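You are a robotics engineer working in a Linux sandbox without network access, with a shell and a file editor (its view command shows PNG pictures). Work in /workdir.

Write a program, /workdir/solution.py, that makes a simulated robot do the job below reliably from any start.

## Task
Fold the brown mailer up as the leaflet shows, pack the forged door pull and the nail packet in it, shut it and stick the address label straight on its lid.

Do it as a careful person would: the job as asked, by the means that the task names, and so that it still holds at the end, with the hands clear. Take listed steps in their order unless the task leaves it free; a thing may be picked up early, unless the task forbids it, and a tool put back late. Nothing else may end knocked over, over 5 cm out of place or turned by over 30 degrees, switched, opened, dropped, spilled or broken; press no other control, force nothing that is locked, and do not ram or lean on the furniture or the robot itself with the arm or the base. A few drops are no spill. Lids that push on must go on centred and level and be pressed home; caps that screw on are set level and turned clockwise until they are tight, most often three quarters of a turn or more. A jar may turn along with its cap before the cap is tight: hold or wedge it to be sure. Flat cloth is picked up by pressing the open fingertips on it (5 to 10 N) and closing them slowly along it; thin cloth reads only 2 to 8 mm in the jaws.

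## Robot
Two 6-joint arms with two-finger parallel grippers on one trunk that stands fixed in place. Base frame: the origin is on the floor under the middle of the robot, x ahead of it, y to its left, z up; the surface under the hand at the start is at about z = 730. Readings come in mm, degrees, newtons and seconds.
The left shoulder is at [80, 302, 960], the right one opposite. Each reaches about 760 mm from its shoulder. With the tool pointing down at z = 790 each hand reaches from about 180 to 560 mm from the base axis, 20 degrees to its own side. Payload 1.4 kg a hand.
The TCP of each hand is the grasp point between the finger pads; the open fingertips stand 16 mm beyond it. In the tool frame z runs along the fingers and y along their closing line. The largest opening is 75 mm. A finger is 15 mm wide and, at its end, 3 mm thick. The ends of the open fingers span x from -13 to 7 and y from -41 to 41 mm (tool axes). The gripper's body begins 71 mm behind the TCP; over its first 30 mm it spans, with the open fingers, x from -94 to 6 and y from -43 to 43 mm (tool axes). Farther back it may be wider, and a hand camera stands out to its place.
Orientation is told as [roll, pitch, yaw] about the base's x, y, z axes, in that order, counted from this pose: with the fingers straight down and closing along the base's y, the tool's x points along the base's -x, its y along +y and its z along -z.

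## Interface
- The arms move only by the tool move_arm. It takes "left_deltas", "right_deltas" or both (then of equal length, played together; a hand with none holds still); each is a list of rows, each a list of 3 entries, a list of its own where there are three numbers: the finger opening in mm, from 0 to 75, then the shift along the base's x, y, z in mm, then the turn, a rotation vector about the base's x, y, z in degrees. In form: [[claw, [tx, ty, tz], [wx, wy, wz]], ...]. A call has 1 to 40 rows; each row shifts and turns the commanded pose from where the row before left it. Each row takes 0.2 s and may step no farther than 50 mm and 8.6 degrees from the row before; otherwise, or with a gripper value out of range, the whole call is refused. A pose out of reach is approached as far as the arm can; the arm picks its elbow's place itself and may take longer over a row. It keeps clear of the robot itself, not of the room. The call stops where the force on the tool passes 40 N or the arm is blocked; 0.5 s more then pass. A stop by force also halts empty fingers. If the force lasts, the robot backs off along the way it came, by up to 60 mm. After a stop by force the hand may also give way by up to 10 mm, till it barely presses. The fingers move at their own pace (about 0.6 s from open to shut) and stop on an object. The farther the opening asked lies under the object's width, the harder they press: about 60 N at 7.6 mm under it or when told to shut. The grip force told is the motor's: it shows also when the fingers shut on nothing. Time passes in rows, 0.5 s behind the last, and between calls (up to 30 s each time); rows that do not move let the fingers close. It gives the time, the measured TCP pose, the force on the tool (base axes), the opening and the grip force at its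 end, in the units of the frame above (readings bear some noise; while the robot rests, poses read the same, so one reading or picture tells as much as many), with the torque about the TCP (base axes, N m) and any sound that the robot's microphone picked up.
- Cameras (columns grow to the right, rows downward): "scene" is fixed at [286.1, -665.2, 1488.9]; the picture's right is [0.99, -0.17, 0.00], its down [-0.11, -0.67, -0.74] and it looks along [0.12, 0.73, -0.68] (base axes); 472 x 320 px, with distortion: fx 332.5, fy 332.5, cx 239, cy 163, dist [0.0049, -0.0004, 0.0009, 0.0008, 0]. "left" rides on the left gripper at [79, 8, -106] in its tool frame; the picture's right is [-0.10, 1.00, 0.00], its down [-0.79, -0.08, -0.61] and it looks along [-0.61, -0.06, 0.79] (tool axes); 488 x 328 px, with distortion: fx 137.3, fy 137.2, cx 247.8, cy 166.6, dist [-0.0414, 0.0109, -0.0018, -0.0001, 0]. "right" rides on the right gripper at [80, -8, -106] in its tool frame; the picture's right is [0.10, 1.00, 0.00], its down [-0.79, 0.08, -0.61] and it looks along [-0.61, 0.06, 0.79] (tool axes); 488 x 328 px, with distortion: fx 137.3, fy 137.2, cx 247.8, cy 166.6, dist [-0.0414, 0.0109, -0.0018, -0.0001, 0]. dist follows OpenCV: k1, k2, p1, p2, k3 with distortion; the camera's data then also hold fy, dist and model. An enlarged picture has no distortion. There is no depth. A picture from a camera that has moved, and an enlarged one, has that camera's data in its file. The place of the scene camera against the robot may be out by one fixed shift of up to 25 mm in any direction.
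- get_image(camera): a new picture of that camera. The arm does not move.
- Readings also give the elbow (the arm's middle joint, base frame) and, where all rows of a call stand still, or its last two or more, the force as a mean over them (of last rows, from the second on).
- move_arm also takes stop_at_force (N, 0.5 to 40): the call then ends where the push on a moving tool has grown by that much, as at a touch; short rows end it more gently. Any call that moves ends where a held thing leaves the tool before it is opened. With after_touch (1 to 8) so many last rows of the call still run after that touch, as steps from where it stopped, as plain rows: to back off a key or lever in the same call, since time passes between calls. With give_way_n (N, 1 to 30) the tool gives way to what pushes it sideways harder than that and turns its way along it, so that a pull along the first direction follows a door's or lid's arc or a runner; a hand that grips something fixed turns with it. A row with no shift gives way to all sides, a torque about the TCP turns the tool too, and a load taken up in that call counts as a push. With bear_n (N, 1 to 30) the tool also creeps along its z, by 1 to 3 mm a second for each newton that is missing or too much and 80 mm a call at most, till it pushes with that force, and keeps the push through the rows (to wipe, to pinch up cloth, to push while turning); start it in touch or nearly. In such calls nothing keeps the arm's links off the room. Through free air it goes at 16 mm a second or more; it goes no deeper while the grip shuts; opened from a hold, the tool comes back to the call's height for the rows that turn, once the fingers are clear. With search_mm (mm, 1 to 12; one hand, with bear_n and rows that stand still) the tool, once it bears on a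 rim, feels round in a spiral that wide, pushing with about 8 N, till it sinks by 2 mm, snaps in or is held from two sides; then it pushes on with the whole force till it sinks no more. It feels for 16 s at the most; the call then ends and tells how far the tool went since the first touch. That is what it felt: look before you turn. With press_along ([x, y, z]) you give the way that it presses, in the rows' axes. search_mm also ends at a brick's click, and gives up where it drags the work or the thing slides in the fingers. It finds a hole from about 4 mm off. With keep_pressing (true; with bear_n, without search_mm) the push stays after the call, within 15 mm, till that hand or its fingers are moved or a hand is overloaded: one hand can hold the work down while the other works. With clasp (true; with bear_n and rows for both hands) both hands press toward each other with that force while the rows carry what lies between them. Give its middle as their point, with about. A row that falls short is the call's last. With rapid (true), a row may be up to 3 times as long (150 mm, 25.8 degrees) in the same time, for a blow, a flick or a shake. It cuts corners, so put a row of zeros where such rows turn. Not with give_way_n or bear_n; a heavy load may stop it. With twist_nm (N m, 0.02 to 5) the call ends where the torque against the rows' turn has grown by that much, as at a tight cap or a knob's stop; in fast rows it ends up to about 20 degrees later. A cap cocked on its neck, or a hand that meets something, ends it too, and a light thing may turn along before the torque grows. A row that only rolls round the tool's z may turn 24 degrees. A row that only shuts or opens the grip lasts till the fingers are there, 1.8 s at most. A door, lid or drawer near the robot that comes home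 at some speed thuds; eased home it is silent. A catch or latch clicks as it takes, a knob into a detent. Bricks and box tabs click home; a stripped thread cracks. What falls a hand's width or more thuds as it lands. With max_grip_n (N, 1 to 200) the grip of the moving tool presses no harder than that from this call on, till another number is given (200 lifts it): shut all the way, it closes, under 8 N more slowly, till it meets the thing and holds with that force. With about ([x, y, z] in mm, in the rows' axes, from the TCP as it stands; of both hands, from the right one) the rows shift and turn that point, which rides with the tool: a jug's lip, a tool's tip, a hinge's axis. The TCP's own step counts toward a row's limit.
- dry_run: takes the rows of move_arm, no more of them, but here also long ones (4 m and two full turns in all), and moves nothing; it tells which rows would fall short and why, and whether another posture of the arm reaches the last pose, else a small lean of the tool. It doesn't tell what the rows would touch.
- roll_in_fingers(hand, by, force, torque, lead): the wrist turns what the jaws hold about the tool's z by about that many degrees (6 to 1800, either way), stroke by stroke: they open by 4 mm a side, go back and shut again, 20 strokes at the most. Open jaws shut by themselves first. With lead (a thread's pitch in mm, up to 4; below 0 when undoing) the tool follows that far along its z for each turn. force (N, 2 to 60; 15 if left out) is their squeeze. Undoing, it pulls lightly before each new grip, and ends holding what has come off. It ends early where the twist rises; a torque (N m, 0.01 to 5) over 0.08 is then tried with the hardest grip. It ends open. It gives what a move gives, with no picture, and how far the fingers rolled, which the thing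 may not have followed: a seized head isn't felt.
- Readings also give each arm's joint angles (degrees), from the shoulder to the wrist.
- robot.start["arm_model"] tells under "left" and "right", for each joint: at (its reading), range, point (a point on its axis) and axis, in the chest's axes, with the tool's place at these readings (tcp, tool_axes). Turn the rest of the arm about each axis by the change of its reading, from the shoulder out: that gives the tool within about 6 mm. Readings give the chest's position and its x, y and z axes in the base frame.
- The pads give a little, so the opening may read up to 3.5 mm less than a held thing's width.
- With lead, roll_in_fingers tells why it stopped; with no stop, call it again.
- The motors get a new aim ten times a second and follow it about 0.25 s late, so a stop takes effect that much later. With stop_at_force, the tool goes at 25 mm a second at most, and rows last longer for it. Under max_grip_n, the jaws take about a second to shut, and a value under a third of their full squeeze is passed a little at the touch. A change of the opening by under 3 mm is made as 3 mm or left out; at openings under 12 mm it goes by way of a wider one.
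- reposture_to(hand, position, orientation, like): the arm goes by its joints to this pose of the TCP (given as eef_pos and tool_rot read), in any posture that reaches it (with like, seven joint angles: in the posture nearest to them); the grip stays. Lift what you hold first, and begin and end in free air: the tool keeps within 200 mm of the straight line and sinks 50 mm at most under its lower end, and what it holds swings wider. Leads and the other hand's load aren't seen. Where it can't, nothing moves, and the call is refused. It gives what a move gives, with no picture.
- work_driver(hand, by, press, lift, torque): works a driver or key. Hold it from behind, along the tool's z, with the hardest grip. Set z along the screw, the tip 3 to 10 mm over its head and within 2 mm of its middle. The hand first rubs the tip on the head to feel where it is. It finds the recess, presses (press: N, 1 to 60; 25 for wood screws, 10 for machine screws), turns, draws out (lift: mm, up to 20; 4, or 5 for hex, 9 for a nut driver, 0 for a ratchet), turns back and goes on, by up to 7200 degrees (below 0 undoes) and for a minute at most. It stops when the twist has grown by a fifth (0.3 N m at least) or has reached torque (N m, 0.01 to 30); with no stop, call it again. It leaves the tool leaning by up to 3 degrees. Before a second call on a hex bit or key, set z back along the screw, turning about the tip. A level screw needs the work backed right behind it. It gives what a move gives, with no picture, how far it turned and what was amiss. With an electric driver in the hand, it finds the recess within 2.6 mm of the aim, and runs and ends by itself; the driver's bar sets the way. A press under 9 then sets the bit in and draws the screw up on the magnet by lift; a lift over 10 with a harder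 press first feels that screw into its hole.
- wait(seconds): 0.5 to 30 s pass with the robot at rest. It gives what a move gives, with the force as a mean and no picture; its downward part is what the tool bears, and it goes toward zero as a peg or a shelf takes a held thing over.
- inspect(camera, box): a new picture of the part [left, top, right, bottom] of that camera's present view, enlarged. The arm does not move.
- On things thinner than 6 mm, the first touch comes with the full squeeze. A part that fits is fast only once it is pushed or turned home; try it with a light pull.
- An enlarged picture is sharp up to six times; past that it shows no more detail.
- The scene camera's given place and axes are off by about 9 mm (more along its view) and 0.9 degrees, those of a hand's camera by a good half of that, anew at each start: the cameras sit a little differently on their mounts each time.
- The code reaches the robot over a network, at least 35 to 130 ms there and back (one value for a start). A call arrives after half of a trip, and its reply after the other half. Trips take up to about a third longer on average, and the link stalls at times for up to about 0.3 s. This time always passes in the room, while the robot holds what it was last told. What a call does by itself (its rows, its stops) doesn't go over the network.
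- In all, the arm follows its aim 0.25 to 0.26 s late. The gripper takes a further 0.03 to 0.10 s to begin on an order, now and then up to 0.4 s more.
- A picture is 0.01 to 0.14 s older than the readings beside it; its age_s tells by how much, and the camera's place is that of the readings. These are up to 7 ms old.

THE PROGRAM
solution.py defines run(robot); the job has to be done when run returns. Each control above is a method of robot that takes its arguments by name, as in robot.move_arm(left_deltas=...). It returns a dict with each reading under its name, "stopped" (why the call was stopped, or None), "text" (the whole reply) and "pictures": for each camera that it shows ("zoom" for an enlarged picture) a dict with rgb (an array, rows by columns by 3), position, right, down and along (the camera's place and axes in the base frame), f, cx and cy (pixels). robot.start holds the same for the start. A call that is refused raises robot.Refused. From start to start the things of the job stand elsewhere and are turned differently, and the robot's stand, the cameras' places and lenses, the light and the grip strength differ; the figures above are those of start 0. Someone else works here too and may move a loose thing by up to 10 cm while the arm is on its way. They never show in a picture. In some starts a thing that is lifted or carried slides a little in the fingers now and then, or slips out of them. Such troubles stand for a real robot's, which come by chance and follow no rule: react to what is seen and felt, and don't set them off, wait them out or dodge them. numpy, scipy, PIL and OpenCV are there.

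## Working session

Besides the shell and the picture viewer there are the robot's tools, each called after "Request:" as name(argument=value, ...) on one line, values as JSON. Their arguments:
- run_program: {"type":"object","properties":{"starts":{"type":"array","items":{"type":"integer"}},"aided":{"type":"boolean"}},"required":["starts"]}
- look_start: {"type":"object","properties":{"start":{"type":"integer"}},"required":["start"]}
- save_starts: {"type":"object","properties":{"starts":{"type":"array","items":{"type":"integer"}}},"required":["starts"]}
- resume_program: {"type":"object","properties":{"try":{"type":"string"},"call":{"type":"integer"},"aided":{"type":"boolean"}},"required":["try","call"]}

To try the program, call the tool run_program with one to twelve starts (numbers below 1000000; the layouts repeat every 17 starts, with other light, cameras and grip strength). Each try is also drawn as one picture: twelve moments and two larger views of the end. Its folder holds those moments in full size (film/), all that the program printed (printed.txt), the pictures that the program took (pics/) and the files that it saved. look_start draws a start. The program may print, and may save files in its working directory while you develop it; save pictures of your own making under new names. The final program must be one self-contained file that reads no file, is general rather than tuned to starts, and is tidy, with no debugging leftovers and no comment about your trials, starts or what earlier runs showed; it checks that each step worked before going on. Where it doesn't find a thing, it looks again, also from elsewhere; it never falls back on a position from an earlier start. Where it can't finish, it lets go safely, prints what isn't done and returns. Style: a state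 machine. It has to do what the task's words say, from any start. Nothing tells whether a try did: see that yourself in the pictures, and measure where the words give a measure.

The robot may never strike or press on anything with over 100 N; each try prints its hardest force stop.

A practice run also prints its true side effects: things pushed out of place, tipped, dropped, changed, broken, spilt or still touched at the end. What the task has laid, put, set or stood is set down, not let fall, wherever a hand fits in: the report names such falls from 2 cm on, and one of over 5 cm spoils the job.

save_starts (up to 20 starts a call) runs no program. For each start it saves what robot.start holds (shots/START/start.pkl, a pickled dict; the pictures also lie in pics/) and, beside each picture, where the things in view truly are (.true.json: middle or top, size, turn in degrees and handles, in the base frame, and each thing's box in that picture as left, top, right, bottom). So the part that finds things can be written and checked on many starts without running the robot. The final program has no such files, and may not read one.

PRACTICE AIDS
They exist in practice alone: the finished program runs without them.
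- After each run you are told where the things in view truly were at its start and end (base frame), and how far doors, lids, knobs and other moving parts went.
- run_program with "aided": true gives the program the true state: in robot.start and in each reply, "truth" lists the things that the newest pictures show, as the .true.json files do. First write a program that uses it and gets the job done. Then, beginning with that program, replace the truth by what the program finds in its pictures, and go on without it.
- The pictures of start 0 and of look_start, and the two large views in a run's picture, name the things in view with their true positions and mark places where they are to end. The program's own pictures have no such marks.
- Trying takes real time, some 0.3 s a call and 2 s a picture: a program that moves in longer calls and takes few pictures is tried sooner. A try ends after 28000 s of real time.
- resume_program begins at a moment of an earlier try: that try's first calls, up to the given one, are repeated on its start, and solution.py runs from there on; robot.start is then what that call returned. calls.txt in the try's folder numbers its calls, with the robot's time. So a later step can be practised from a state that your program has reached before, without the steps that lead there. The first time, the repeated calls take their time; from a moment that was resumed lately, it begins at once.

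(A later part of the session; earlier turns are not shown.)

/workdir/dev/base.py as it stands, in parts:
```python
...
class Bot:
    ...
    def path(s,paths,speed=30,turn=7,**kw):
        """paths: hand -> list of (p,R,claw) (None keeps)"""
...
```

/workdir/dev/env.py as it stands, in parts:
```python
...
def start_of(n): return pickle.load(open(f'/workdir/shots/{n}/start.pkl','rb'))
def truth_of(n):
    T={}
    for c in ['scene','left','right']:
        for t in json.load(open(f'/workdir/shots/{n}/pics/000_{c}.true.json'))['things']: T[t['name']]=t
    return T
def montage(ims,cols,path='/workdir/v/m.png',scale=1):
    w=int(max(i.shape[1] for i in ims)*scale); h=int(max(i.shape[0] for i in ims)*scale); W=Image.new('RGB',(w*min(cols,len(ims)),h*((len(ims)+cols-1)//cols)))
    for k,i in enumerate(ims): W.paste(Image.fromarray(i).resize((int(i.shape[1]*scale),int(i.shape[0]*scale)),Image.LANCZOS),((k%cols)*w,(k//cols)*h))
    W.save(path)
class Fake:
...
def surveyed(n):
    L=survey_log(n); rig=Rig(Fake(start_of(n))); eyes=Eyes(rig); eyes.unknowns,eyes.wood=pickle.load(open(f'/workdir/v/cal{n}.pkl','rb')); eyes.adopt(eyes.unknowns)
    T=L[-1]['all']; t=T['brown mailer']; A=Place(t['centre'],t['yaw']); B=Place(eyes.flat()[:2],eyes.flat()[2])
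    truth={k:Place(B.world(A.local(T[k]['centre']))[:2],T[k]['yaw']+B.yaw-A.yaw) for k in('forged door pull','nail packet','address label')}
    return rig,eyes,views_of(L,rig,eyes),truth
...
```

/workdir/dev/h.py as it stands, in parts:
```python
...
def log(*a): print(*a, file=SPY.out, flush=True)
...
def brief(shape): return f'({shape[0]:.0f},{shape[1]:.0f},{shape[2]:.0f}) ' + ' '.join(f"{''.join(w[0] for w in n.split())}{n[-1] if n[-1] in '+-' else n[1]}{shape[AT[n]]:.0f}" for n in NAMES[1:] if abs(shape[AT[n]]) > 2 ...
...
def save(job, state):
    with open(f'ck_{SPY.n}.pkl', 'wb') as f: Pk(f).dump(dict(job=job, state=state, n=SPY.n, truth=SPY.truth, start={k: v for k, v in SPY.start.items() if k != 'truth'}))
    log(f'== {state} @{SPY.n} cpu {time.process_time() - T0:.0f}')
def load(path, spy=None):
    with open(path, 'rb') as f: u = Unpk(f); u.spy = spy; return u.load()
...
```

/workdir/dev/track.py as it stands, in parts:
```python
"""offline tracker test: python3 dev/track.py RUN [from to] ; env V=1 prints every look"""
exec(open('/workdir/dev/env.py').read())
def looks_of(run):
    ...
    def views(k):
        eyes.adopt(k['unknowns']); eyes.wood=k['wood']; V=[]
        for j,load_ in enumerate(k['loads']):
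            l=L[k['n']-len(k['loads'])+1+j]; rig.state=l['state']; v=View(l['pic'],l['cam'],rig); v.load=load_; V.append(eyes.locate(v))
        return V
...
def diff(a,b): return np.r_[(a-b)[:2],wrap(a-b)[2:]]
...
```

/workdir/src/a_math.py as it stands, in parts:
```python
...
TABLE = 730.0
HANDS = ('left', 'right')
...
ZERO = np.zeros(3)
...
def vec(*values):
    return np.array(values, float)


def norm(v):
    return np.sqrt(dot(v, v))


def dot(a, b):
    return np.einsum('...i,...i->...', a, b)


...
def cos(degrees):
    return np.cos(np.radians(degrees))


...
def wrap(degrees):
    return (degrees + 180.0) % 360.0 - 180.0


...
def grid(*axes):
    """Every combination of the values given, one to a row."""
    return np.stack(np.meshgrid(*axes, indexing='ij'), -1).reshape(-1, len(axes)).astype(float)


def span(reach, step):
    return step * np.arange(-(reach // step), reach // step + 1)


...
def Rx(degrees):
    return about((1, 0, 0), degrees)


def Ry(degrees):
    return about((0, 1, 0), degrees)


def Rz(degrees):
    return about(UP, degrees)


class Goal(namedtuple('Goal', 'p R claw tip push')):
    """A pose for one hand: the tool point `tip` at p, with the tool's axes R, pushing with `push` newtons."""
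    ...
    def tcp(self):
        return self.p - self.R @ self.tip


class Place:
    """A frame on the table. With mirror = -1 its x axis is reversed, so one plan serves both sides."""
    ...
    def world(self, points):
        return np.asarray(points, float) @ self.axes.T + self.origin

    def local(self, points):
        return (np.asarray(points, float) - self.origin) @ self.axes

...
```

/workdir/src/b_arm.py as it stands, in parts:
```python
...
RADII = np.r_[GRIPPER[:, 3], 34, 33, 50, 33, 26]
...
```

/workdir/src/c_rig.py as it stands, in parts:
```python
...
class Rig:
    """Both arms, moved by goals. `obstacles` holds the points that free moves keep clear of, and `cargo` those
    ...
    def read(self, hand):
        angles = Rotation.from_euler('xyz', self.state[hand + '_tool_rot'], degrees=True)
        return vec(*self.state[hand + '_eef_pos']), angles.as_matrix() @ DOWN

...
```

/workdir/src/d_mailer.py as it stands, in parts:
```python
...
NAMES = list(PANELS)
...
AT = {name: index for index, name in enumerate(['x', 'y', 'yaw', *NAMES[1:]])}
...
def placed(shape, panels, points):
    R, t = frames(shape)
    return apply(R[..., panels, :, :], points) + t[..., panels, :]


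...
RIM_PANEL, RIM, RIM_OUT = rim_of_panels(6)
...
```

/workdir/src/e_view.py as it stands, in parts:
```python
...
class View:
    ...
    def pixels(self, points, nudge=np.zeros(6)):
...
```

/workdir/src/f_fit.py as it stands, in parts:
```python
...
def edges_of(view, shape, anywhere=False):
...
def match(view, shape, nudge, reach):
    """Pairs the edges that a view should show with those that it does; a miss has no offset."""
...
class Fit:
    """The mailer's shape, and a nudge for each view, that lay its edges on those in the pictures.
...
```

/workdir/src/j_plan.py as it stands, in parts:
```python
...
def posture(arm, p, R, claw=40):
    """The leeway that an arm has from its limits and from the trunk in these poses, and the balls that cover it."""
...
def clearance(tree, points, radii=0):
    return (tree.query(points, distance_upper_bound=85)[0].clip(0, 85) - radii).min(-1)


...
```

```bash
cd /workdir && sed 's/:[0-9]* / /; s/  */ /g; s/\[ /[/' /tmp/a.txt | head -59 | awk '{ $2=substr($2,1,5); print }' | tr '\n' ';'
```

```text
51 curl_ (-0.0,-1.1,-0.2) 0.83 [190 142 168];74 curl_ (-0.2,-1.2,-0.1) 0.84 [197 142 170];87 curl_ (-0.7,-0.9,0.2) 0.76 [163 116 77];101 curl_ (1.2,1.1,0.3) 0.71 [167 131 134];106 curl_ (1.0,1.5,0.1) 0.75 [91 73 85];123 curl_ (1.5,-0.7,0.5) li7 tu-5 0.63 [145 107 108];126 front (0.6,-0.5,0.0) li8 tu-6 0.62 [141 107 109];142 front (2.4,-2.0,-0.3) fr9 li8 tu-5 w+-4 0.48 [57 38 52];156 front (2.5,-0.3,-0.4) li6 tu-6 be-4 0.61 [43 60 115];176 front (0.7,0.3,0.5) li7 tu-5 fe+38 fe-38 be-5 0.48 [151 105 103];179 raise (1.1,0.1,0.6) li7 tu-5 fe+38 fe-37 be-6 0.48 [143 113 96];199 raise (0.1,1.8,0.9) tu-13 fe+38 fe-35 be-4 0.56 [241 144 139];202 back_ (3.1,1.9,-0.4) tu-11 fe+38 w+-4 fe-34 0.57 [248 145 147];219 back_ (2.7,3.2,0.3) tu-9 fe+38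 w+-8 fe-33 0.50 [16 146 63];233 back_ (5.1,3.0,1.5) tu-8 fe+38 w+-9 o+-4 fe-31 be-5 0.40 [7 74 59];253 back_ (1.8,-0.4,-0.7) tu-9 fe+35 be+25 w+-8 fe-31 be-32 0.50 [120 196 130];256 ears (1.0,-0.7,-0.9) li-5 tu-13 fe+33 be+23 w+-5 fe-30 be-31 w-4 0.55 [148 220 125];270 ears (-1.4,-0.1,0.5) tu-6 fe+35 be+23 w+-5 fe-30 be-30 0.64 [178 192 135];278 ears (-0.2,-0.0,-0.4) fe+34 be+22 w+-6 fe-31 be-25 0.62 [154 134 77];291 ears (-2.7,0.3,0.8) fe+34 be+22 w+-6 be-23 0.62 [229 127 75];305 ears (0.3,2.2,0.3) fe+34 be+22 w+-6 0.61 [184 120 105];313 ears (1.3,0.3,-0.5) fe+38 be+23 0.61 [263 217 165];316 side_ (1.4,0.1,-0.4) fe+40 be+23 0.62 [262 259 159];324 side_ (1.0,0.7,0.9) fe+40 be+22 0.53 [204 39 107];331 side_ (0.9,-3.0,0.7) fe+41 be+23 o--6 t--6 0.44 [132 49 77];342 side_ (1.4,-2.2,0.4) fe+41 be+22 t--34 i-50 0.54 [117 113 69];366 side_ (0.1,-0.6,0.3) fe+41 be+23 fe--4 be--5 w-5 o--8 t--5 0.62 [237 263 204];369 ears (-0.1,-0.8,0.3) fe+40 be+24 fe--5 be--6 w-5 o--9 t--6 0.63 [248 262 200];383 ears (-0.8,-1.8,0.1) fe+40 be+25 fe--5 be--6 o--8 t--7 0.66 [254 254 217];391 ears (-2.0,-3.6,0.8) fe+40 be+26 fe--5 be--7 o--10 t--8 0.56 [64 203 156];404 ears (-0.7,-0.5,-0.3) be+24 be--7 o--11 t--7 0.67 [103 241 75];418 ears (-0.9,-0.4,-0.1) be--7 o--11 t--7 i--4 0.71 [114 185 71];426 ears (0.2,-1.9,0.1) be--7 o--12 t--7 0.73 [259 286 52];429 side_ (0.2,-2.2,0.1) be--7 o--12 t--7 0.71 [268 270 48];437 side_ (-0.8,-2.5,0.7) be--7 o--12 t--7 0.69 [99 221 49];444 side_ (0.2,-2.6,0.3) be--8 o--11 t--6 0.50 [60 138 70];455 side_ (-0.5,-2.2,-0.4) be+-6 o+4 t+-30 i+55 be--7 o--12 t--6 0.60 [59 124 68];479 side_ (-0.3,-0.4,0.7) t+-6 fe--5 be--8 o--9 t--7 0.66 [283 273 195];482 pack (-0.4,-0.4,0.7) t+-7 fe--5 be--8 o--9 t--8 0.66 [278 279 192];496 pack (-0.1,-1.8,0.2) t+-6 fe--6 be--10 o--9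 t--8 0.67 [272 295 191];519 pack (0.5,1.3,0.2) t+-5 i+5 fe--6 be--10 o--8 t--9 0.66 [269 239 167];542 wing (0.4,1.2,0.1) t+-5 i+6 fe--7 be--10 o--7 t--9 0.68 [247 259 173];550 wing (1.3,0.6,-0.7) t+-6 i+7 fe--7 be--10 o--7 t--9 0.54 [193 127 72];561 wing (0.3,0.5,-0.5) li-4 tu6 t+-7 i+7 fe--9 be--10 w-8 o--6 t--9 0.47 [141 122 79];575 wing (0.9,-0.5,-0.0) t+-9 i+5 fe--12 be--11 o--7 t--9 i-4 0.59 [271 230 191];578 wing (0.8,-1.2,0.1) t+-11 i+5 fe--12 be--11 o--8 t--9 i-5 0.59 [267 249 183];586 wing (3.3,-0.6,1.2) t+-12 i+5 fe--13 be--11 w--5 o--6 t--9 i-5 0.48 [76 185 141];597 wing (0.7,0.7,1.5) t+-13 i+5 fe--13 be--11 o--9 t--8 i-5 0.52 [112 172 95];611 wing (1.8,-0.5,-0.3) t+-13 i+7 fe--13 be--11 o--8 t--9 i-5 0.62 [305 254 188];614 tuck (1.6,-0.5,-0.3) t+-13 i+7 fe--13 be--11 w--5 o--8 t--9 i-6 0.63 [326 258 197];628 tuck (1.8,-1.0,-0.8) t+-13 i+9 fe--15 be--12 o--8 t--9 i-6 0.62 [289 254 191];636 tuck (-1.5,-1.5,1.2) t+-13 i+9 fe--15 be--12 o--6 t--10 i-5 0.59 [127 202 163];652 tuck (0.1,-1.8,-0.0) t+-13 i+10 fe--15 be--13 o--8 t--10 i-5 0.72 [363 324 234];655 shut (0.6,-1.8,-0.3) t+-14 i+11 fe--14 be--13 o--8 t--11 i-6 0.71 [367 316 233];669 shut (2.6,-1.0,0.1) t+-14 i+11 fe--15 be--13 o--7 t--10 i-6 0.67 [357 265 209];678 shut (2.0,1.7,0.6) tu-4 t+-15 i+11 fe--15 be--12 o--6 t--10 i-6 0.64 [41 114 106];688 shut (0.8,1.8,0.0) ba-4 li5 t+-15 i+11 fe--13 be--13 o--4 t--9 i-6 0.56 [76 94 81];694 shut (-0.2,2.2,-0.2) fr5 ba-5 li6 t+-15 i+11 fe--13 be--12 t--8 i-6 0.55 [83 90 81];704 shut (0.4,1.5,0.1) fr5 w+-7 o+7 t+-14 i+11 fe--12 be--11 w--5 o--6 t--10 i-7 0.76 [229 274 195];
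```

```bash
cd /workdir && cat > dev/tv.py <<'E'
"""python3 dev/tv.py RUN n[:t] ... : draws the fitted (or, with :t, true) shape on the three views of looks"""
import sys; ARGS=sys.argv[1:]; sys.argv=sys.argv[:1]
exec(open('/workdir/dev/track.py').read())
run=ARGS[0]; K,views,eyes=looks_of(run); ims=[]
try: C={o['n']:o for o in pickle.load(open(f'/workdir/v/chain_{run}.pkl','rb'))}
except Exception: C={}
for a in ARGS[1:]:
    n=int(a.split(':')[0]); k=[k for k in K if k['n']==n][0]; V=views(k); shape=k['true'] if ':t' in a else C[n]['got']
    fit=Fit(V,shape,np.zeros(len(AT)),6)
    for v,nd,m in zip(V,fit.nudges,fit.matches):
        if os.environ.get('CAMS') and v.camera[0] not in os.environ['CAMS']: continue
        uv=v.pixels(placed(shape,RIM_PANEL,RIM),nd); uv=uv[(abs(uv)<900).all(1)]; lo,hi=uv.min(0).clip(0)-8,np.minimum(uv.max(0),v.light.shape[::-1])+8; c,h=(lo+hi)/2,max((hi-lo)/[1.33,1])/2; up=180/h
        M=np.array([[up,0,240-up*c[0]],[0,up,180-up*c[1]]]); im=cv2.warpAffine(np.dstack([(v.card.clip(0,1)*255).astype(np.uint8)]*3) if ':c' in a else v.rgb,M,(480,360),flags=cv2.INTER_CUBIC); e=edges_of(v,shape)
        for p,b in zip(v.pixels(placed(shape,RIM_PANEL[e.index],e.flat),nd),e.backed): cv2.circle(im,tuple(np.rint(M@[*p,1]).astype(int)),1,(0,255,255) if b else (0,255,0),-1)
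        cv2.putText(im,a+' '+v.camera,(3,14),0,.5,(255,255,0),1); ims.append(im)
montage(ims,int(os.environ.get('COLS',3)))
E
python3 dev/tv.py 077_start0 123:t 253:t 479:t
```

```text
(no output)
```

View /workdir/v/m.png

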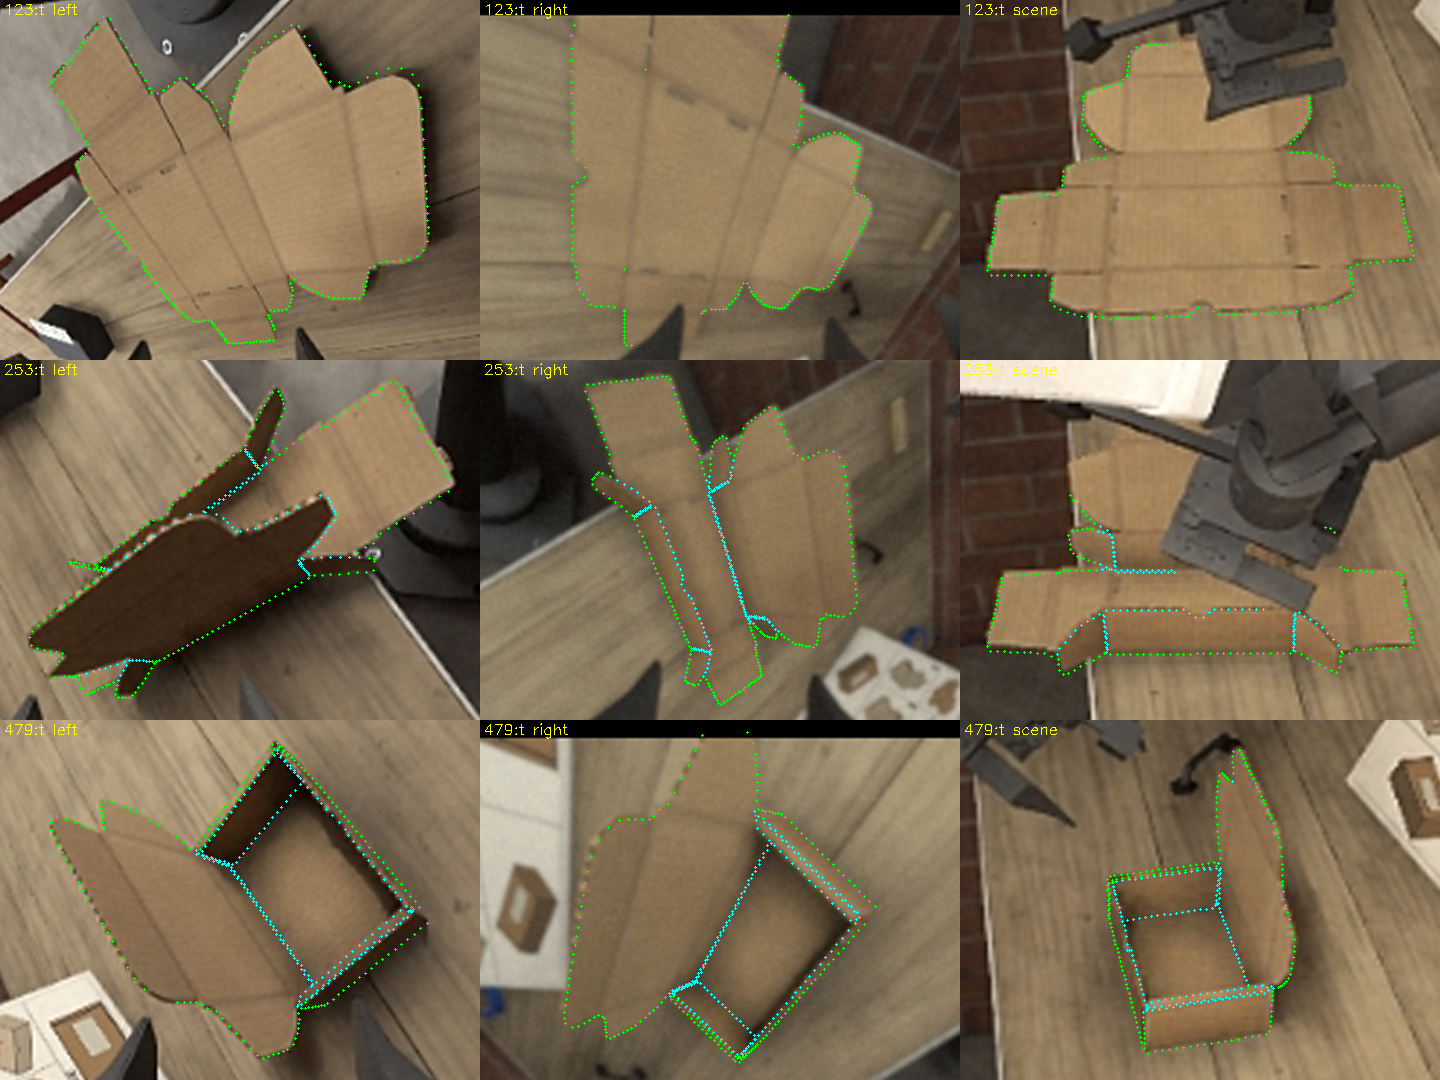

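```bash
cd /workdir && python3 dev/tv.py 077_start0 123:t:c 253:t:c 479:t:c && python3 -c "
from PIL import Image; i=Image.open('v/m.png'); i.resize((i.width*2//3,i.height*2//3),Image.LANCZOS).save('v/m.png')"
```

```text
(no output)
```

View /workdir/v/m.png

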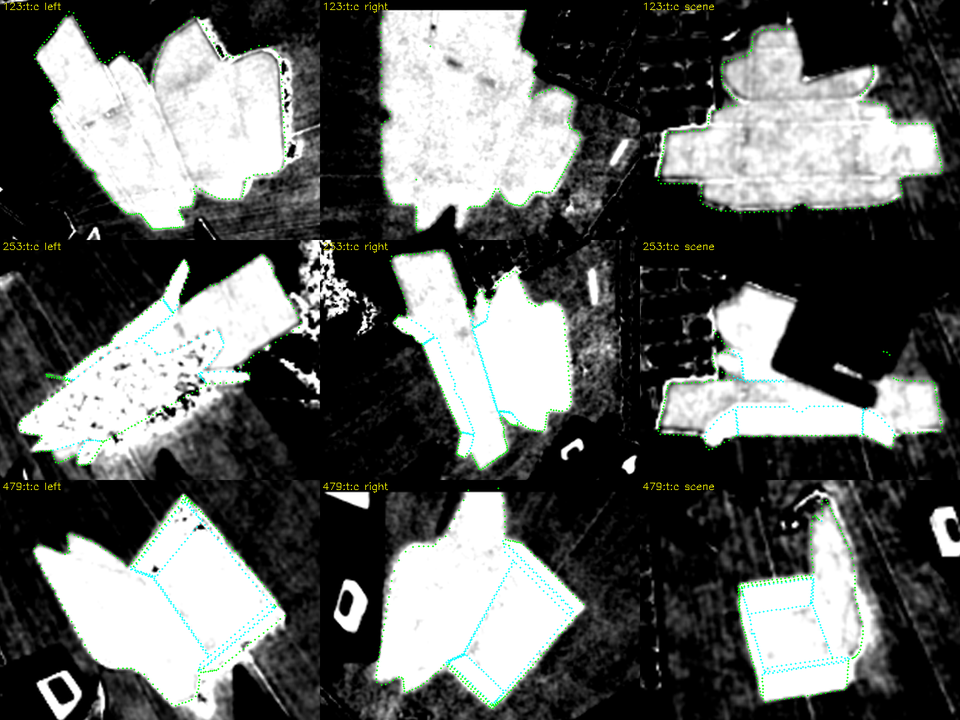

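```bash
cd /workdir && cat > /tmp/s.py <<'E'
import sys; sys.argv=sys.argv[:1]
exec(open('/workdir/dev/track.py').read())
from collections import defaultdict
S=defaultdict(list)
for run in ('077_start0','077_start8','077_start5'):
    K,views,eyes=looks_of(run)
    for k in K:
        g=k['before'].copy()
        for n,a in k['expected'].items(): g[AT[n]]=a
        S[k['where'].split('/')[0]+('s' if k['slide']>20 else '')].append((diff(k['true'],g),k['true'],k['tilt']))
for w,D in S.items():
    d=np.array([x[0] for x in D]); t=np.array([x[1] for x in D]); big=[n for n in NAMES[1:] if abs(d[:,AT[n]]).max()>4]
    seen=set(); txt=[]
    for n in big:
        if n[:-1] in seen: continue
        if n[-1] in '+-': seen.add(n[:-1])
        cols=[AT[n]] if n[-1] not in '+-' else [AT[n[:-1]+'+'],AT[n[:-1]+'-']]; m=abs(d[:,cols])>4; v=t[:,cols][m]; txt.append(f"{n.rstrip('+-')} {v.min():.0f}..{v.max():.0f}")
    print(w,len(D),f"{norm(d[:,:2]).max():.0f}mm {abs(d[:,2]).max():.0f}d t{max(x[2] for x in D):.0f}",', '.join(txt),end=' | ')
K,views,eyes=looks_of('077_start8'); print(); print(brief(K[-1]['true'])); print(brief([k for k in K if k['n']<500][-1]['true']))
E
python3 /tmp/s.py
```

```text
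curl_lid:286 4 0mm 0d t0  | curl_lid:286s 8 9mm 3d t0  | curl_lid:289 4 0mm 0d t0  | curl_lid:300 4 3mm 1d t0 lid 2..12 | front_wall:310 3 0mm 0d t0  | front_wall:317 3 1mm 1d t7 front 14..21, back 7..7 | front_wall:326 3 0mm 1d t0 back 0..0, front ear -5..-4 | front_wall:330 3 2mm 0d t0 front 95..95, front ear -41..-40 | raise_lid:349 3 0mm 0d t0  | raise_lid:363 3 5mm 2d t0 lid 16..23, tuck 7..8 | back_wall:370 3 0mm 0d t0  | back_wall:380 3 1mm 0d t0 back 65..67, lid -3..-3 | back_wall:383 3 13mm 3d t0 back 115..124 | back_wall:388 3 1mm 1d t0 lid -5..-1, back ear -27..-18 | ears:402 6 0mm 0d t0  | ears:402s 8 4mm 1d t0 back ear -18..-18 | ears:403 6 4mm 1d t0  | ears:420 12 2mm 2d t0 front ear 90..90 | ears:422 6 3mm 1d t0  | side_wall:428 6 0mm 0d t0  | side_wall:429 6 3mm 1d t0  | side_wall:434 6 6mm 1d t1 outer 12..14 | side_wall:444 6 1mm 0d t0 back ear 90..90, top 98..100, inner 30..51, front ear 90..90 | side_wall:463 6 6mm 1d t0 top 80..92, inner 87..99 | pack:471 8 0mm 0d t0 lid -4..-4 | pack:471s 3 4mm 0d t0  | wing:478 4 0mm 0d t0  | wing:479 4 2mm 1d t0  | wing:491 4 1mm 1d t0 tuck -0..2 | wing:502 4 1mm 1d t0  | tuck:509 2 0mm 0d t0  | tuck:509s 2 6mm 0d t0  | tuck:510 2 1mm 1d t0  | tuck:522 2 1mm 1d t0  | shut:528 2 0mm 0d t0  | shut:528s 2 3mm 0d t0  | shut:534 2 1mm 0d t0  | shut:538 2 1mm 0d t0 lid 62..62, tuck 85..85 | shut:540 2 0mm 0d t0 lid 64..64, tuck 97..101 | shut:547 2 1mm 0d t0 wing 96..97 | side_wall:428s 1 1mm 0d t0  | 
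(381,63,-90) fr89 ba91 li91 tu88 fe+90 be+90 w+96 o+90 t+81 i+98 fe-90 be-90 w-97 o-89 t-92 i-87
(337,259,-73) fr91 ba89 li-5 tu6 fe+90 be+90 o+90 t+80 i+99 fe-90 be-89 o-90 t-92 i-87
```

```bash
cd /workdir && cat > dev/bias.py <<'E'
import sys; ARGS=sys.argv[1:]; sys.argv=sys.argv[:1]
exec(open('/workdir/dev/track.py').read())
from collections import defaultdict
S=defaultdict(list); N=defaultdict(list)
for run in ('077_start0','077_start8','077_start5'):
    K,views,eyes=looks_of(run)
    for k in K[::2]:
        if k['tilt']>1: continue
        V=views(k); fit=Fit(V,k['true'],np.r_[1,1,.3,np.zeros(len(AT)-3)],5); stage='flat' if k['true'][3]<45 else 'walls' if k['true'][AT['outer-']]<45 else 'box'
        for v,nd in zip(V,fit.nudges):
            m=match(v,fit.shape,nd,5)
            if m is None: continue
            e,t,n=m[:3]; P=placed(fit.shape,RIM_PANEL[e.index],e.flat); r=dot(t-v.pixels(P,nd),n)*norm(P-v.position)/v.focus[0]
            for i,b,x in zip(e.index,e.backed,r): S[(NAMES[RIM_PANEL[i]].rstrip('+-') if ARGS else '',stage,'B' if b else 'S',v.camera=='scene' and not ARGS)].append(x)
for key in sorted(S):
    r=np.array(S[key]); f=r[np.isfinite(r)]
    if len(r)>300 and (not ARGS or key[1]==ARGS[0]): print(*key[:3],'scene'*key[3],len(r),f'found {len(f)/len(r):.2f} med {np.median(f):.1f} mad {np.median(abs(f-np.median(f))):.1f} in1.5 {(abs(f)<1.5).sum()/len(r):.2f}')
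E
export OMP_NUM_THREADS=1; python3 dev/bias.py > /tmp/a.txt & python3 dev/bias.py box; wait; cat /tmp/a.txt
```

```text
back box B  2895 found 0.82 med 0.4 mad 2.8 in1.5 0.25
back ear box B  834 found 0.86 med -0.3 mad 2.6 in1.5 0.27
back ear box S  422 found 0.86 med 0.2 mad 1.6 in1.5 0.41
base box B  1589 found 0.86 med -2.5 mad 2.0 in1.5 0.10
base box S  596 found 0.95 med 1.2 mad 0.9 in1.5 0.53
front box B  2776 found 0.69 med 0.6 mad 1.3 in1.5 0.35
front box S  3247 found 0.87 med -0.0 mad 1.0 in1.5 0.57
front ear box B  762 found 0.73 med -0.2 mad 1.9 in1.5 0.30
front ear box S  754 found 0.87 med 1.2 mad 1.1 in1.5 0.45
inner box B  2278 found 0.76 med 0.9 mad 1.9 in1.5 0.31
inner box S  2433 found 0.83 med 3.8 mad 2.3 in1.5 0.23
lid box B  694 found 0.88 med -1.7 mad 1.5 in1.5 0.26
lid box S  551 found 0.86 med 1.2 mad 1.4 in1.5 0.42
outer box B  1551 found 0.70 med -1.4 mad 1.2 in1.5 0.24
outer box S  2892 found 0.78 med 0.3 mad 1.1 in1.5 0.45
top box B  4030 found 0.75 med 0.2 mad 1.7 in1.5 0.35
top box S  1503 found 0.82 med 1.6 mad 1.4 in1.5 0.37
tuck box B  410 found 0.86 med -0.2 mad 1.4 in1.5 0.46
tuck box S  2730 found 0.87 med 0.8 mad 1.6 in1.5 0.41
wing box B  1155 found 0.89 med -0.6 mad 1.5 in1.5 0.39
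wing box S  3127 found 0.79 med 0.9 mad 1.2 in1.5 0.43
 box B  14283 found 0.83 med -0.1 mad 2.0 in1.5 0.33
 box B scene 4691 found 0.62 med -0.1 mad 2.7 in1.5 0.19
 box S  13163 found 0.89 med 0.8 mad 1.3 in1.5 0.48
 box S scene 5254 found 0.69 med 1.2 mad 2.0 in1.5 0.28
 flat S  4487 found 0.87 med 0.3 mad 1.4 in1.5 0.45
 flat S scene 2028 found 0.65 med 0.2 mad 1.3 in1.5 0.35
 walls B  5539 found 0.89 med -0.7 mad 1.7 in1.5 0.37
 walls B scene 2210 found 0.67 med -0.0 mad 2.2 in1.5 0.23
 walls S  8584 found 0.81 med 0.4 mad 1.5 in1.5 0.42
 walls S scene 3996 found 0.62 med 0.3 mad 1.6 in1.5 0.30
```

```bash
cd /workdir && grep -n "def shut_poses" -A12 src/i_poses.py; grep -n "^def " src/i_poses.py | cut -d: -f2 | tr '\n' ' '; grep -n "    def " src/b_arm.py | cut -d: -f2 | tr -s ' ' | tr '\n' ' '; cat > /tmp/s.py <<'E'
exec(open('/workdir/dev/env.py').read())
def pinch(L, at, d, tilt, flip, claw=24):
    R = L.axes @ Rz(d) @ Rx(-90 - tilt) @ Rz(180 * flip) * [1, L.mirror, 1]
    return Goal(L.world(at), R, claw, vec(1, 0, 16), ZERO)
for n in range(17):
    T=truth_of(n); t=T.get('address label'); rig=Rig(Fake(start_of(n))); arm=rig.arms['right']; out=[]
    if not t: print(n,'none'); continue
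    for m in (1,-1):
        L=Place(t['centre'],t['yaw'],m); tree=cKDTree(L.world(grid(span(60,6),np.arange(2,120,6),np.arange(0,76,6))))
        for d in (20,35,45,55,70):
            best=-99
            for tilt in (28,35):
              for f in (0,1):
                G=[pinch(L,(32,y,z),d,tilt,f) for y,z in((-70,110),(-45,73),(-12,73),(-55,90))]
                lee,balls=posture(arm,np.array([g.tcp() for g in G]),np.array([g.R for g in G]),24)
                v=min(lee.min(),clearance(tree,balls[:,10:],RADII[10:]).min()+10,(balls[...,2]-RADII).min()-TABLE+5)
                if v>best: best,b=v,(tilt,f)
            out.append(f'{best:.0f}'+('' if best<3 else 'ab'[b[1]]+"'"*(b[0]>30)))
        out.append('|')
    print(n,np.round(t['centre'][:2]).astype(int),round(t['yaw']),*out)
E
python3 /tmp/s.py
```

```text
150:def shut_poses(P):
151-    return [(on_tuck(P, -8, 55, 25, 25), clamp(P, 100, x=-160)), (on_tuck(P, 52, 74), backstop(P, 85, 40)),
152-            (on_tuck(P, 60, 114), backstop(P, 66, 0)), (on_lid(P, 90), backstop(P, 66, 0))]
def arc(hinge, sense, radius, angle, off=0.0) def poke(P, y, z, lean, x=0) def tuck_edge(P, y, z, lean, claw) def lid_edge(P, lid, out=0, push=0) def lid_root(P, z) def lid_raised(P, angle, length, pull=0) def on_wall(P, sense, radius, angle, lean, x=0) def clamp(P, z=14, claw=0, push=0, wall=90, x=-40, lean=-25, cam=180) def on_ear(P, wall, stand, angle, radius=38) def by_ear(P, wall, at) def on_side(P, x, z, lean, claw=0, toward=-24) def astride_side(P, z, claw, push=0) def on_side_top(P, z, push=0) def with_lid(P, goal, lid) def wing_grip(P, lid, wing, claw, out=0) def wing_clip(P, lid, x, claw, behind) def tuck_grip(P, lid, tuck, claw, out=0, aside=0) def on_tuck(P, lid, tuck, off=0, lean=35) def on_lid(P, lid, push=0) def backstop(P,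 y, z) def wall_poses(P) def side_poses(P) def wing_poses(P) def tuck_poses(P) def shut_poses(P)  def __init__(self, start, hand)  def forward(self, q)  def solve(self, p, R)  def room(self, q)  def cover(self, q, claw)  def torques(self, q, load=ZERO)  def bent(self, q, errors, load=ZERO)  def truly(self, q, errors, load=ZERO)  def reading(self, goal) 0 [ 386 -305] -126 -29 -34 -32 -24 -5 | 17b' 22b' 10b' 1 -5 |
1 [ 395 -313] -60 16b' 22b' 14b' 3b' -8 | -30 -34 -26 -17 -1 |
2 [ 425 -362] -61 30b' 15b' 2 -10 -13 | -15 -25 -19 -12 8b' |
3 [ 319 -396] -69 -29 -25 -17 -8 -4 | -40 -44 -46 -33 -31 |
4 [ 462 -334] -55 30b' 11b' -5 -13 -20 | 2 -11 -10 -1 18b' |
5 [ 506 -196] -92 17b' 25b' 33b' 37b' 31b' | 34b' 31b' 30b' 23b' -15 |
6 [ 514 -289] -121 19a' 12b' 18b' 24b' 36b' | 30b' 23b' 3 -23 -26 |
7 [ 334 -326] -96 -27 -30 -30 -29 -23 | -26 -27 -25 -21 -12 |
8 [ 451 -119] -123 6a' -7 -10 -5 9b' | -5 -20 -27 -43 -46 |
9 [ 586 -218] -87 40b' 45b' 39b' 34b' 12b | 45b' 37b' 32b' 19b -29 |
10 [ 534 -330] -53 30b' -6 -28 -23 -42 | 31a' 22a' 19b' 23b' 33b' |
11 [ 494 -269] -87 23b' 35b' 33b' 31b' 30b' | 21b' 35b' 32b' 30b' 27b' |
12 [ 302 -328] -72 -32 -30 -25 -20 -9 | -67 -38 -40 -40 -39 |
13 [ 559 -179] -87 32b' 42b' 42b' 36b' 31b' | 42b' 34b' 31b' 11b' -33 |
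14 [ 395 -119] -87 -23 -13 1 8b' 17b' | -5 0 0 2 -9 |
15 [ 373 -343] -118 -34 -28 -25 -12 -13 | 4b' 9b' 16b' 19b' 5b' |
16 [ 367 -215] -92 -33 -18 -12 -10 -2 | -10 -12 -11 -8 0 |
```

```bash
cd /workdir && cat > /tmp/s.py <<'E'
exec(open('/workdir/dev/env.py').read())
def pinch(L, at, d, tilt, flip, claw=24):
    R = L.axes @ Rz(d) @ Rx(-90 - tilt) @ Rz(180 * flip) * [1, L.mirror, 1]
    return Goal(L.world(at), R, claw, vec(1, 0, 16), ZERO)
for n in (0,1,2,3,4,7,8,10,12,14,15,16):
    T=truth_of(n); t=T.get('address label'); rig=Rig(Fake(start_of(n))); out=[]
    for hand in HANDS[::-1]:
      arm=rig.arms[hand]
      for m in (1,-1):
        L=Place(t['centre'],t['yaw'],m); tree=cKDTree(L.world(grid(span(60,6),np.arange(2,120,6),np.arange(0,76,6)))); row=[]
        for d in (20,40,55,70,85):
            got='--'
            for tilt,f in grid((28,35,42,50,58),(1,0)):
                G=[pinch(L,(32,y,z),d,tilt,f) for y,z in((-50,100),(-42,73),(-12,73),(-45,90))]
                lee,balls=posture(arm,np.array([g.tcp() for g in G]),np.array([g.R for g in G]),24)
                v=min(lee.min(),clearance(tree,balls[:,10:],RADII[10:]).min()+10,(balls[...,2]-RADII).min()-TABLE+5)
                if v>7: got=f'{tilt:.0f}'+'a'*(f==0); break
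            row.append(got)
        if set(row)!={'--'}: out+=[hand[0]+'+-'[m<0]]+row+['|']
    print(n,np.round(t['centre'][:2]).astype(int),round(t['yaw']),*out)
E
python3 /tmp/s.py
```

```text
  File "/tmp/s.py", line 17, in <module>
    if v>7: got=f'{tilt:.0f}'+'a'*(f==0); break
                              ~~~^^~~~~~
TypeError: can't multiply sequence by non-int of type 'numpy.bool'
```

```bash
cd /workdir && sed -i "s/'a'\*(f==0)/'a'*int(f==0)/" /tmp/s.py && python3 /tmp/s.py
```

```text
0 [ 386 -305] -126 r+ 58a -- 58 50 42 | r- 28 28 42 58 -- | l- 28 28 28 -- -- |
1 [ 395 -313] -60 r+ 28 28 42 50 58 | r- 58a 58 58 35 28 | l- -- -- -- -- 28 |
2 [ 425 -362] -61 r+ 28 35 50 -- -- | r- 50a 58 50 28 28 | l- -- -- -- 28 28 |
3 [ 319 -396] -69 r+ -- -- -- 50 58 |
4 [ 462 -334] -55 r+ 28 42 58 -- -- | r- 35a 50 35 28 28 | l- -- -- -- 28 28 |
7 [ 334 -326] -96 r- -- -- -- -- 28 | l- -- -- -- -- 28 |
8 [ 451 -119] -123 r+ 35a 50 42 28 28 | r- 50 -- -- -- -- | l+ 42 35 -- -- -- | l- 28 28 28 28 -- |
10 [ 534 -330] -53 r+ 28 -- -- -- -- | r- 28 28 28 28 28 |
12 [ 302 -328] -72 r+ -- -- -- -- 50 |
14 [ 395 -119] -87 r+ 58 42 28 28 28 | r- 50 35 35 50 -- | l- 58a 42 28 28 28 |
15 [ 373 -343] -118 r+ -- -- 58 58 50 | r- 28 28 28 42 50 | l- 28 28 28 -- -- |
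16 [ 367 -215] -92 r+ -- 50 50 35 28 | r- 58 50 50 35 50 | l- -- 50 50 28 28 |
```

```bash
cd /workdir && python3 - <<'E'
exec(open('/workdir/dev/env.py').read())
L=pickle.load(open('runs/071_start9/log.pkl','rb')); ims=[]
for l in L:
    if l['tag'] in('grip','pull','over','h18','h6','out15') :
        im=l['pic']['rgb'].copy(); cv2.putText(im,l['tag'],(3,24),0,.8,(255,255,0),2); ims.append(im)
print(len(ims),[l for l in L if l['tag']=='over'][-1]['all']['address label']); montage(ims[::2]+ims[1::2],6,scale=.5)
E
```

```text
8 {'name': 'address label', 'centre': [377.0, 44.0, 812.0], 'size': [89.0, 45.0, 0.0], 'yaw': -94.0, 'tilt': 34, 'foot_top_z': [787.0, 837.0]}
```

View /workdir/v/m.png

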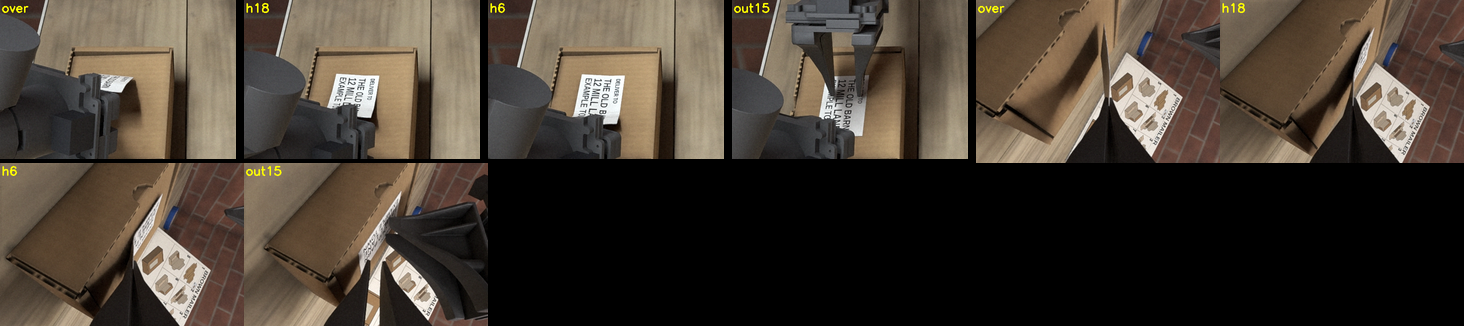

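```bash
cd /workdir && cat > /tmp/s.py <<'E'
exec(open('/workdir/dev/env.py').read())
rig=Rig(Fake(start_of(0)))
def lay(Q,d,h,out=0,back=0,pitch=27):
    R = Q.axes @ Ry(-pitch) @ Rx(-10*cos(d)) @ Rz(d) @ Rx(-90) @ Rz(180) * [1, Q.mirror, 1]
    return Goal(Q.world((32+back,-12,53+h))-out*R[:,2], R, 0, vec(1, 0, 16), ZERO)
for hand in ('right','left'):
  for m in (1,-1):
    for d in (55,70,85,100):
        row=[]
        for x,y,yaw in ((380,40,-90),(380,-40,-90),(380,120,-90),(440,40,-90),(330,40,-90),(380,40,-114),(380,40,-66),(440,120,-114),(440,120,-66)):
            v=[]
            for e in (0,180):
                Q=Place((x,y),yaw+e,m); G=[lay(Q,d,75,0,30),lay(Q,d,48),lay(Q,d,6,0,5),lay(Q,d,10,45,5)]
                v.append(posture(rig.arms[hand],np.array([g.tcp() for g in G]),np.array([g.R for g in G]),10)[0].min())
            row.append(f'{max(v):.0f}'+"'"*int(v[1]>v[0]))
        print(hand,m,d,*row)
E
python3 /tmp/s.py; python3 -c "
import pickle; print([j['range'] for j in pickle.load(open('shots/0/start.pkl','rb'))['arm_model']['right']['joints']])" 2>&1 | tail -1
```

```text
right 1 55 3 0 7 23 -22 -29 35 2 41
right 1 70 23 23 23 41 -2 -13 24 19 28
right 1 85 29 23 37 28 19 10 22 34 6
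right 1 100 22 22 25 22 23 28 -21 42 -59
right -1 55 -40' -25' -58' -36' -45' -50' -17 -32' -78
right -1 70 -61' -46' -50' -64' -63' -15' -30' -5' -56'
right -1 85 -38' -62' -18' -44' -32' 3' -50' 9' -62'
right -1 100 -11' -32' 0' -15' -6' -19' -60' 13' -44'
left 1 55 -25' -40' -13 -40' -27' -10 -65' 14 -39'
left 1 70 -46' -61' -25' -43' -49' -28' -44' 12 -62'
left 1 85 -62' -38' -48' -64' -63' -30' -11' -26' -41'
left 1 100 -32' -11' -62' -34' -29' -58' -25' -32' -11'
left -1 55 0 3 6 23 -26 25 -38 21 -13
left -1 70 23 23 23 31 -2 21 -18 19 15
left -1 85 23 29 22 23 19 15 10 -28 28
left -1 100 22 22 13 22 22 -25 27 -27' 22
KeyError: 'joints'
```

```bash
cd /workdir && python3 - <<'E'
exec(open('/workdir/dev/env.py').read())
for r in ('070_start9','071_start9'):
  if os.path.exists(f'runs/{r}/log.pkl'):
    for l in pickle.load(open(f'runs/{r}/log.pkl','rb'))[::2]:
        b=l['all']['brown mailer']; t=l['all']['address label']; B=Place(b['centre'],b['yaw'])
        if l['tag'] not in('near','in'): print(l['tag'],B.local(t['centre']),round(wrap(t['yaw']-b['yaw'])),t['tilt'],np.array(t['foot_top_z'])-730,end='; ')
    print()
print(l['all']['lid'], {k:v for k,v in l['all'].items() if 'feed' in k or 'dispens' in k})
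E
grep -n "RADII\b" src/b_arm.py | head -3; grep -n "^BALLS\|^RADII" -A4 src/b_arm.py | head -14; grep -n "def on_lid" -A8 src/i_poses.py
```

```text
look [261.4 208.6  75. ] 4 0 [75. 76.]; grip [259.4 209.6  84. ] -1 10 [75. 92.]; pull [258.6 199.5  81. ] -4 16 [70. 92.]; off [265.2 160.7  72. ] 6 34 [45. 99.]; 
look [265.2 160.7  72. ] 6 34 [45. 99.]; over [ 3.1 -4.9 82. ] -3 34 [ 57. 107.]; aim [-0.1  4.  86. ] -2 32 [ 62. 110.]; aim [ 1.1 -3.  84. ] 0 33 [ 59. 108.]; h30 [ 1.1 -5.  70. ] 0 22 [52. 88.]; h18 [ 2.1 -5.  65. ] -1 14 [52. 77.]; h6 [ 2.1 -4.  59. ] -1 3 [52. 67.]; dab [ 2. -4. 60.] -2 2 [52. 67.]; dab [ 2. -3. 60.] -1 2 [52. 67.]; open [ 2. -4. 59.] -1 2 [51. 66.]; out15 [ 3. -4. 52.] -1 2 [51. 54.]; out45 [ 3. -4. 52.] -1 2 [51. 54.]; done [ 3. -4. 52.] -1 3 [50. 53.]; 
{'name': 'brown mailer lid', 'centre': [384.0, 46.0, 780.0], 'moves': 'turns', 'axis': [0.0, -1.0, 0.0], 'pivot': [436.0, 46.0, 782.0], 'now': 91.5, 'shut_open': [90.0, 0.0]} {'label feeder': {'name': 'label feeder', 'centre': [646.0, -215.0, 767.0], 'size': [120.0, 118.0, 75.0], 'yaw': -87.0, 'tilt': 0, 'foot_top_z': [730.0, 805.0]}}
20:RADII = np.r_[GRIPPER[:, 3], 34, 33, 50, 33, 26]
20:RADII = np.r_[GRIPPER[:, 3], 34, 33, 50, 33, 26]
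21-
22-
23-class Arm:
24-    """Kinematics of one arm, and the map between its readings and where it truly is. All of it takes batches."""
107:def on_lid(P, lid, push=0):
108-    return P.goal(folded('lid', (0, 172, -5), {'back': 90, 'lid': lid}), lean=(30, -18), claw=50, finger=(0, 1),
109-                  push=(0, 0, -push))
110-
111-
112-def backstop(P, y, z):
113-    """Shut fingers on the table behind the back wall."""
114-    return P.goal((10, y, z), lean=(-35, 10), cam=180)
115-
```

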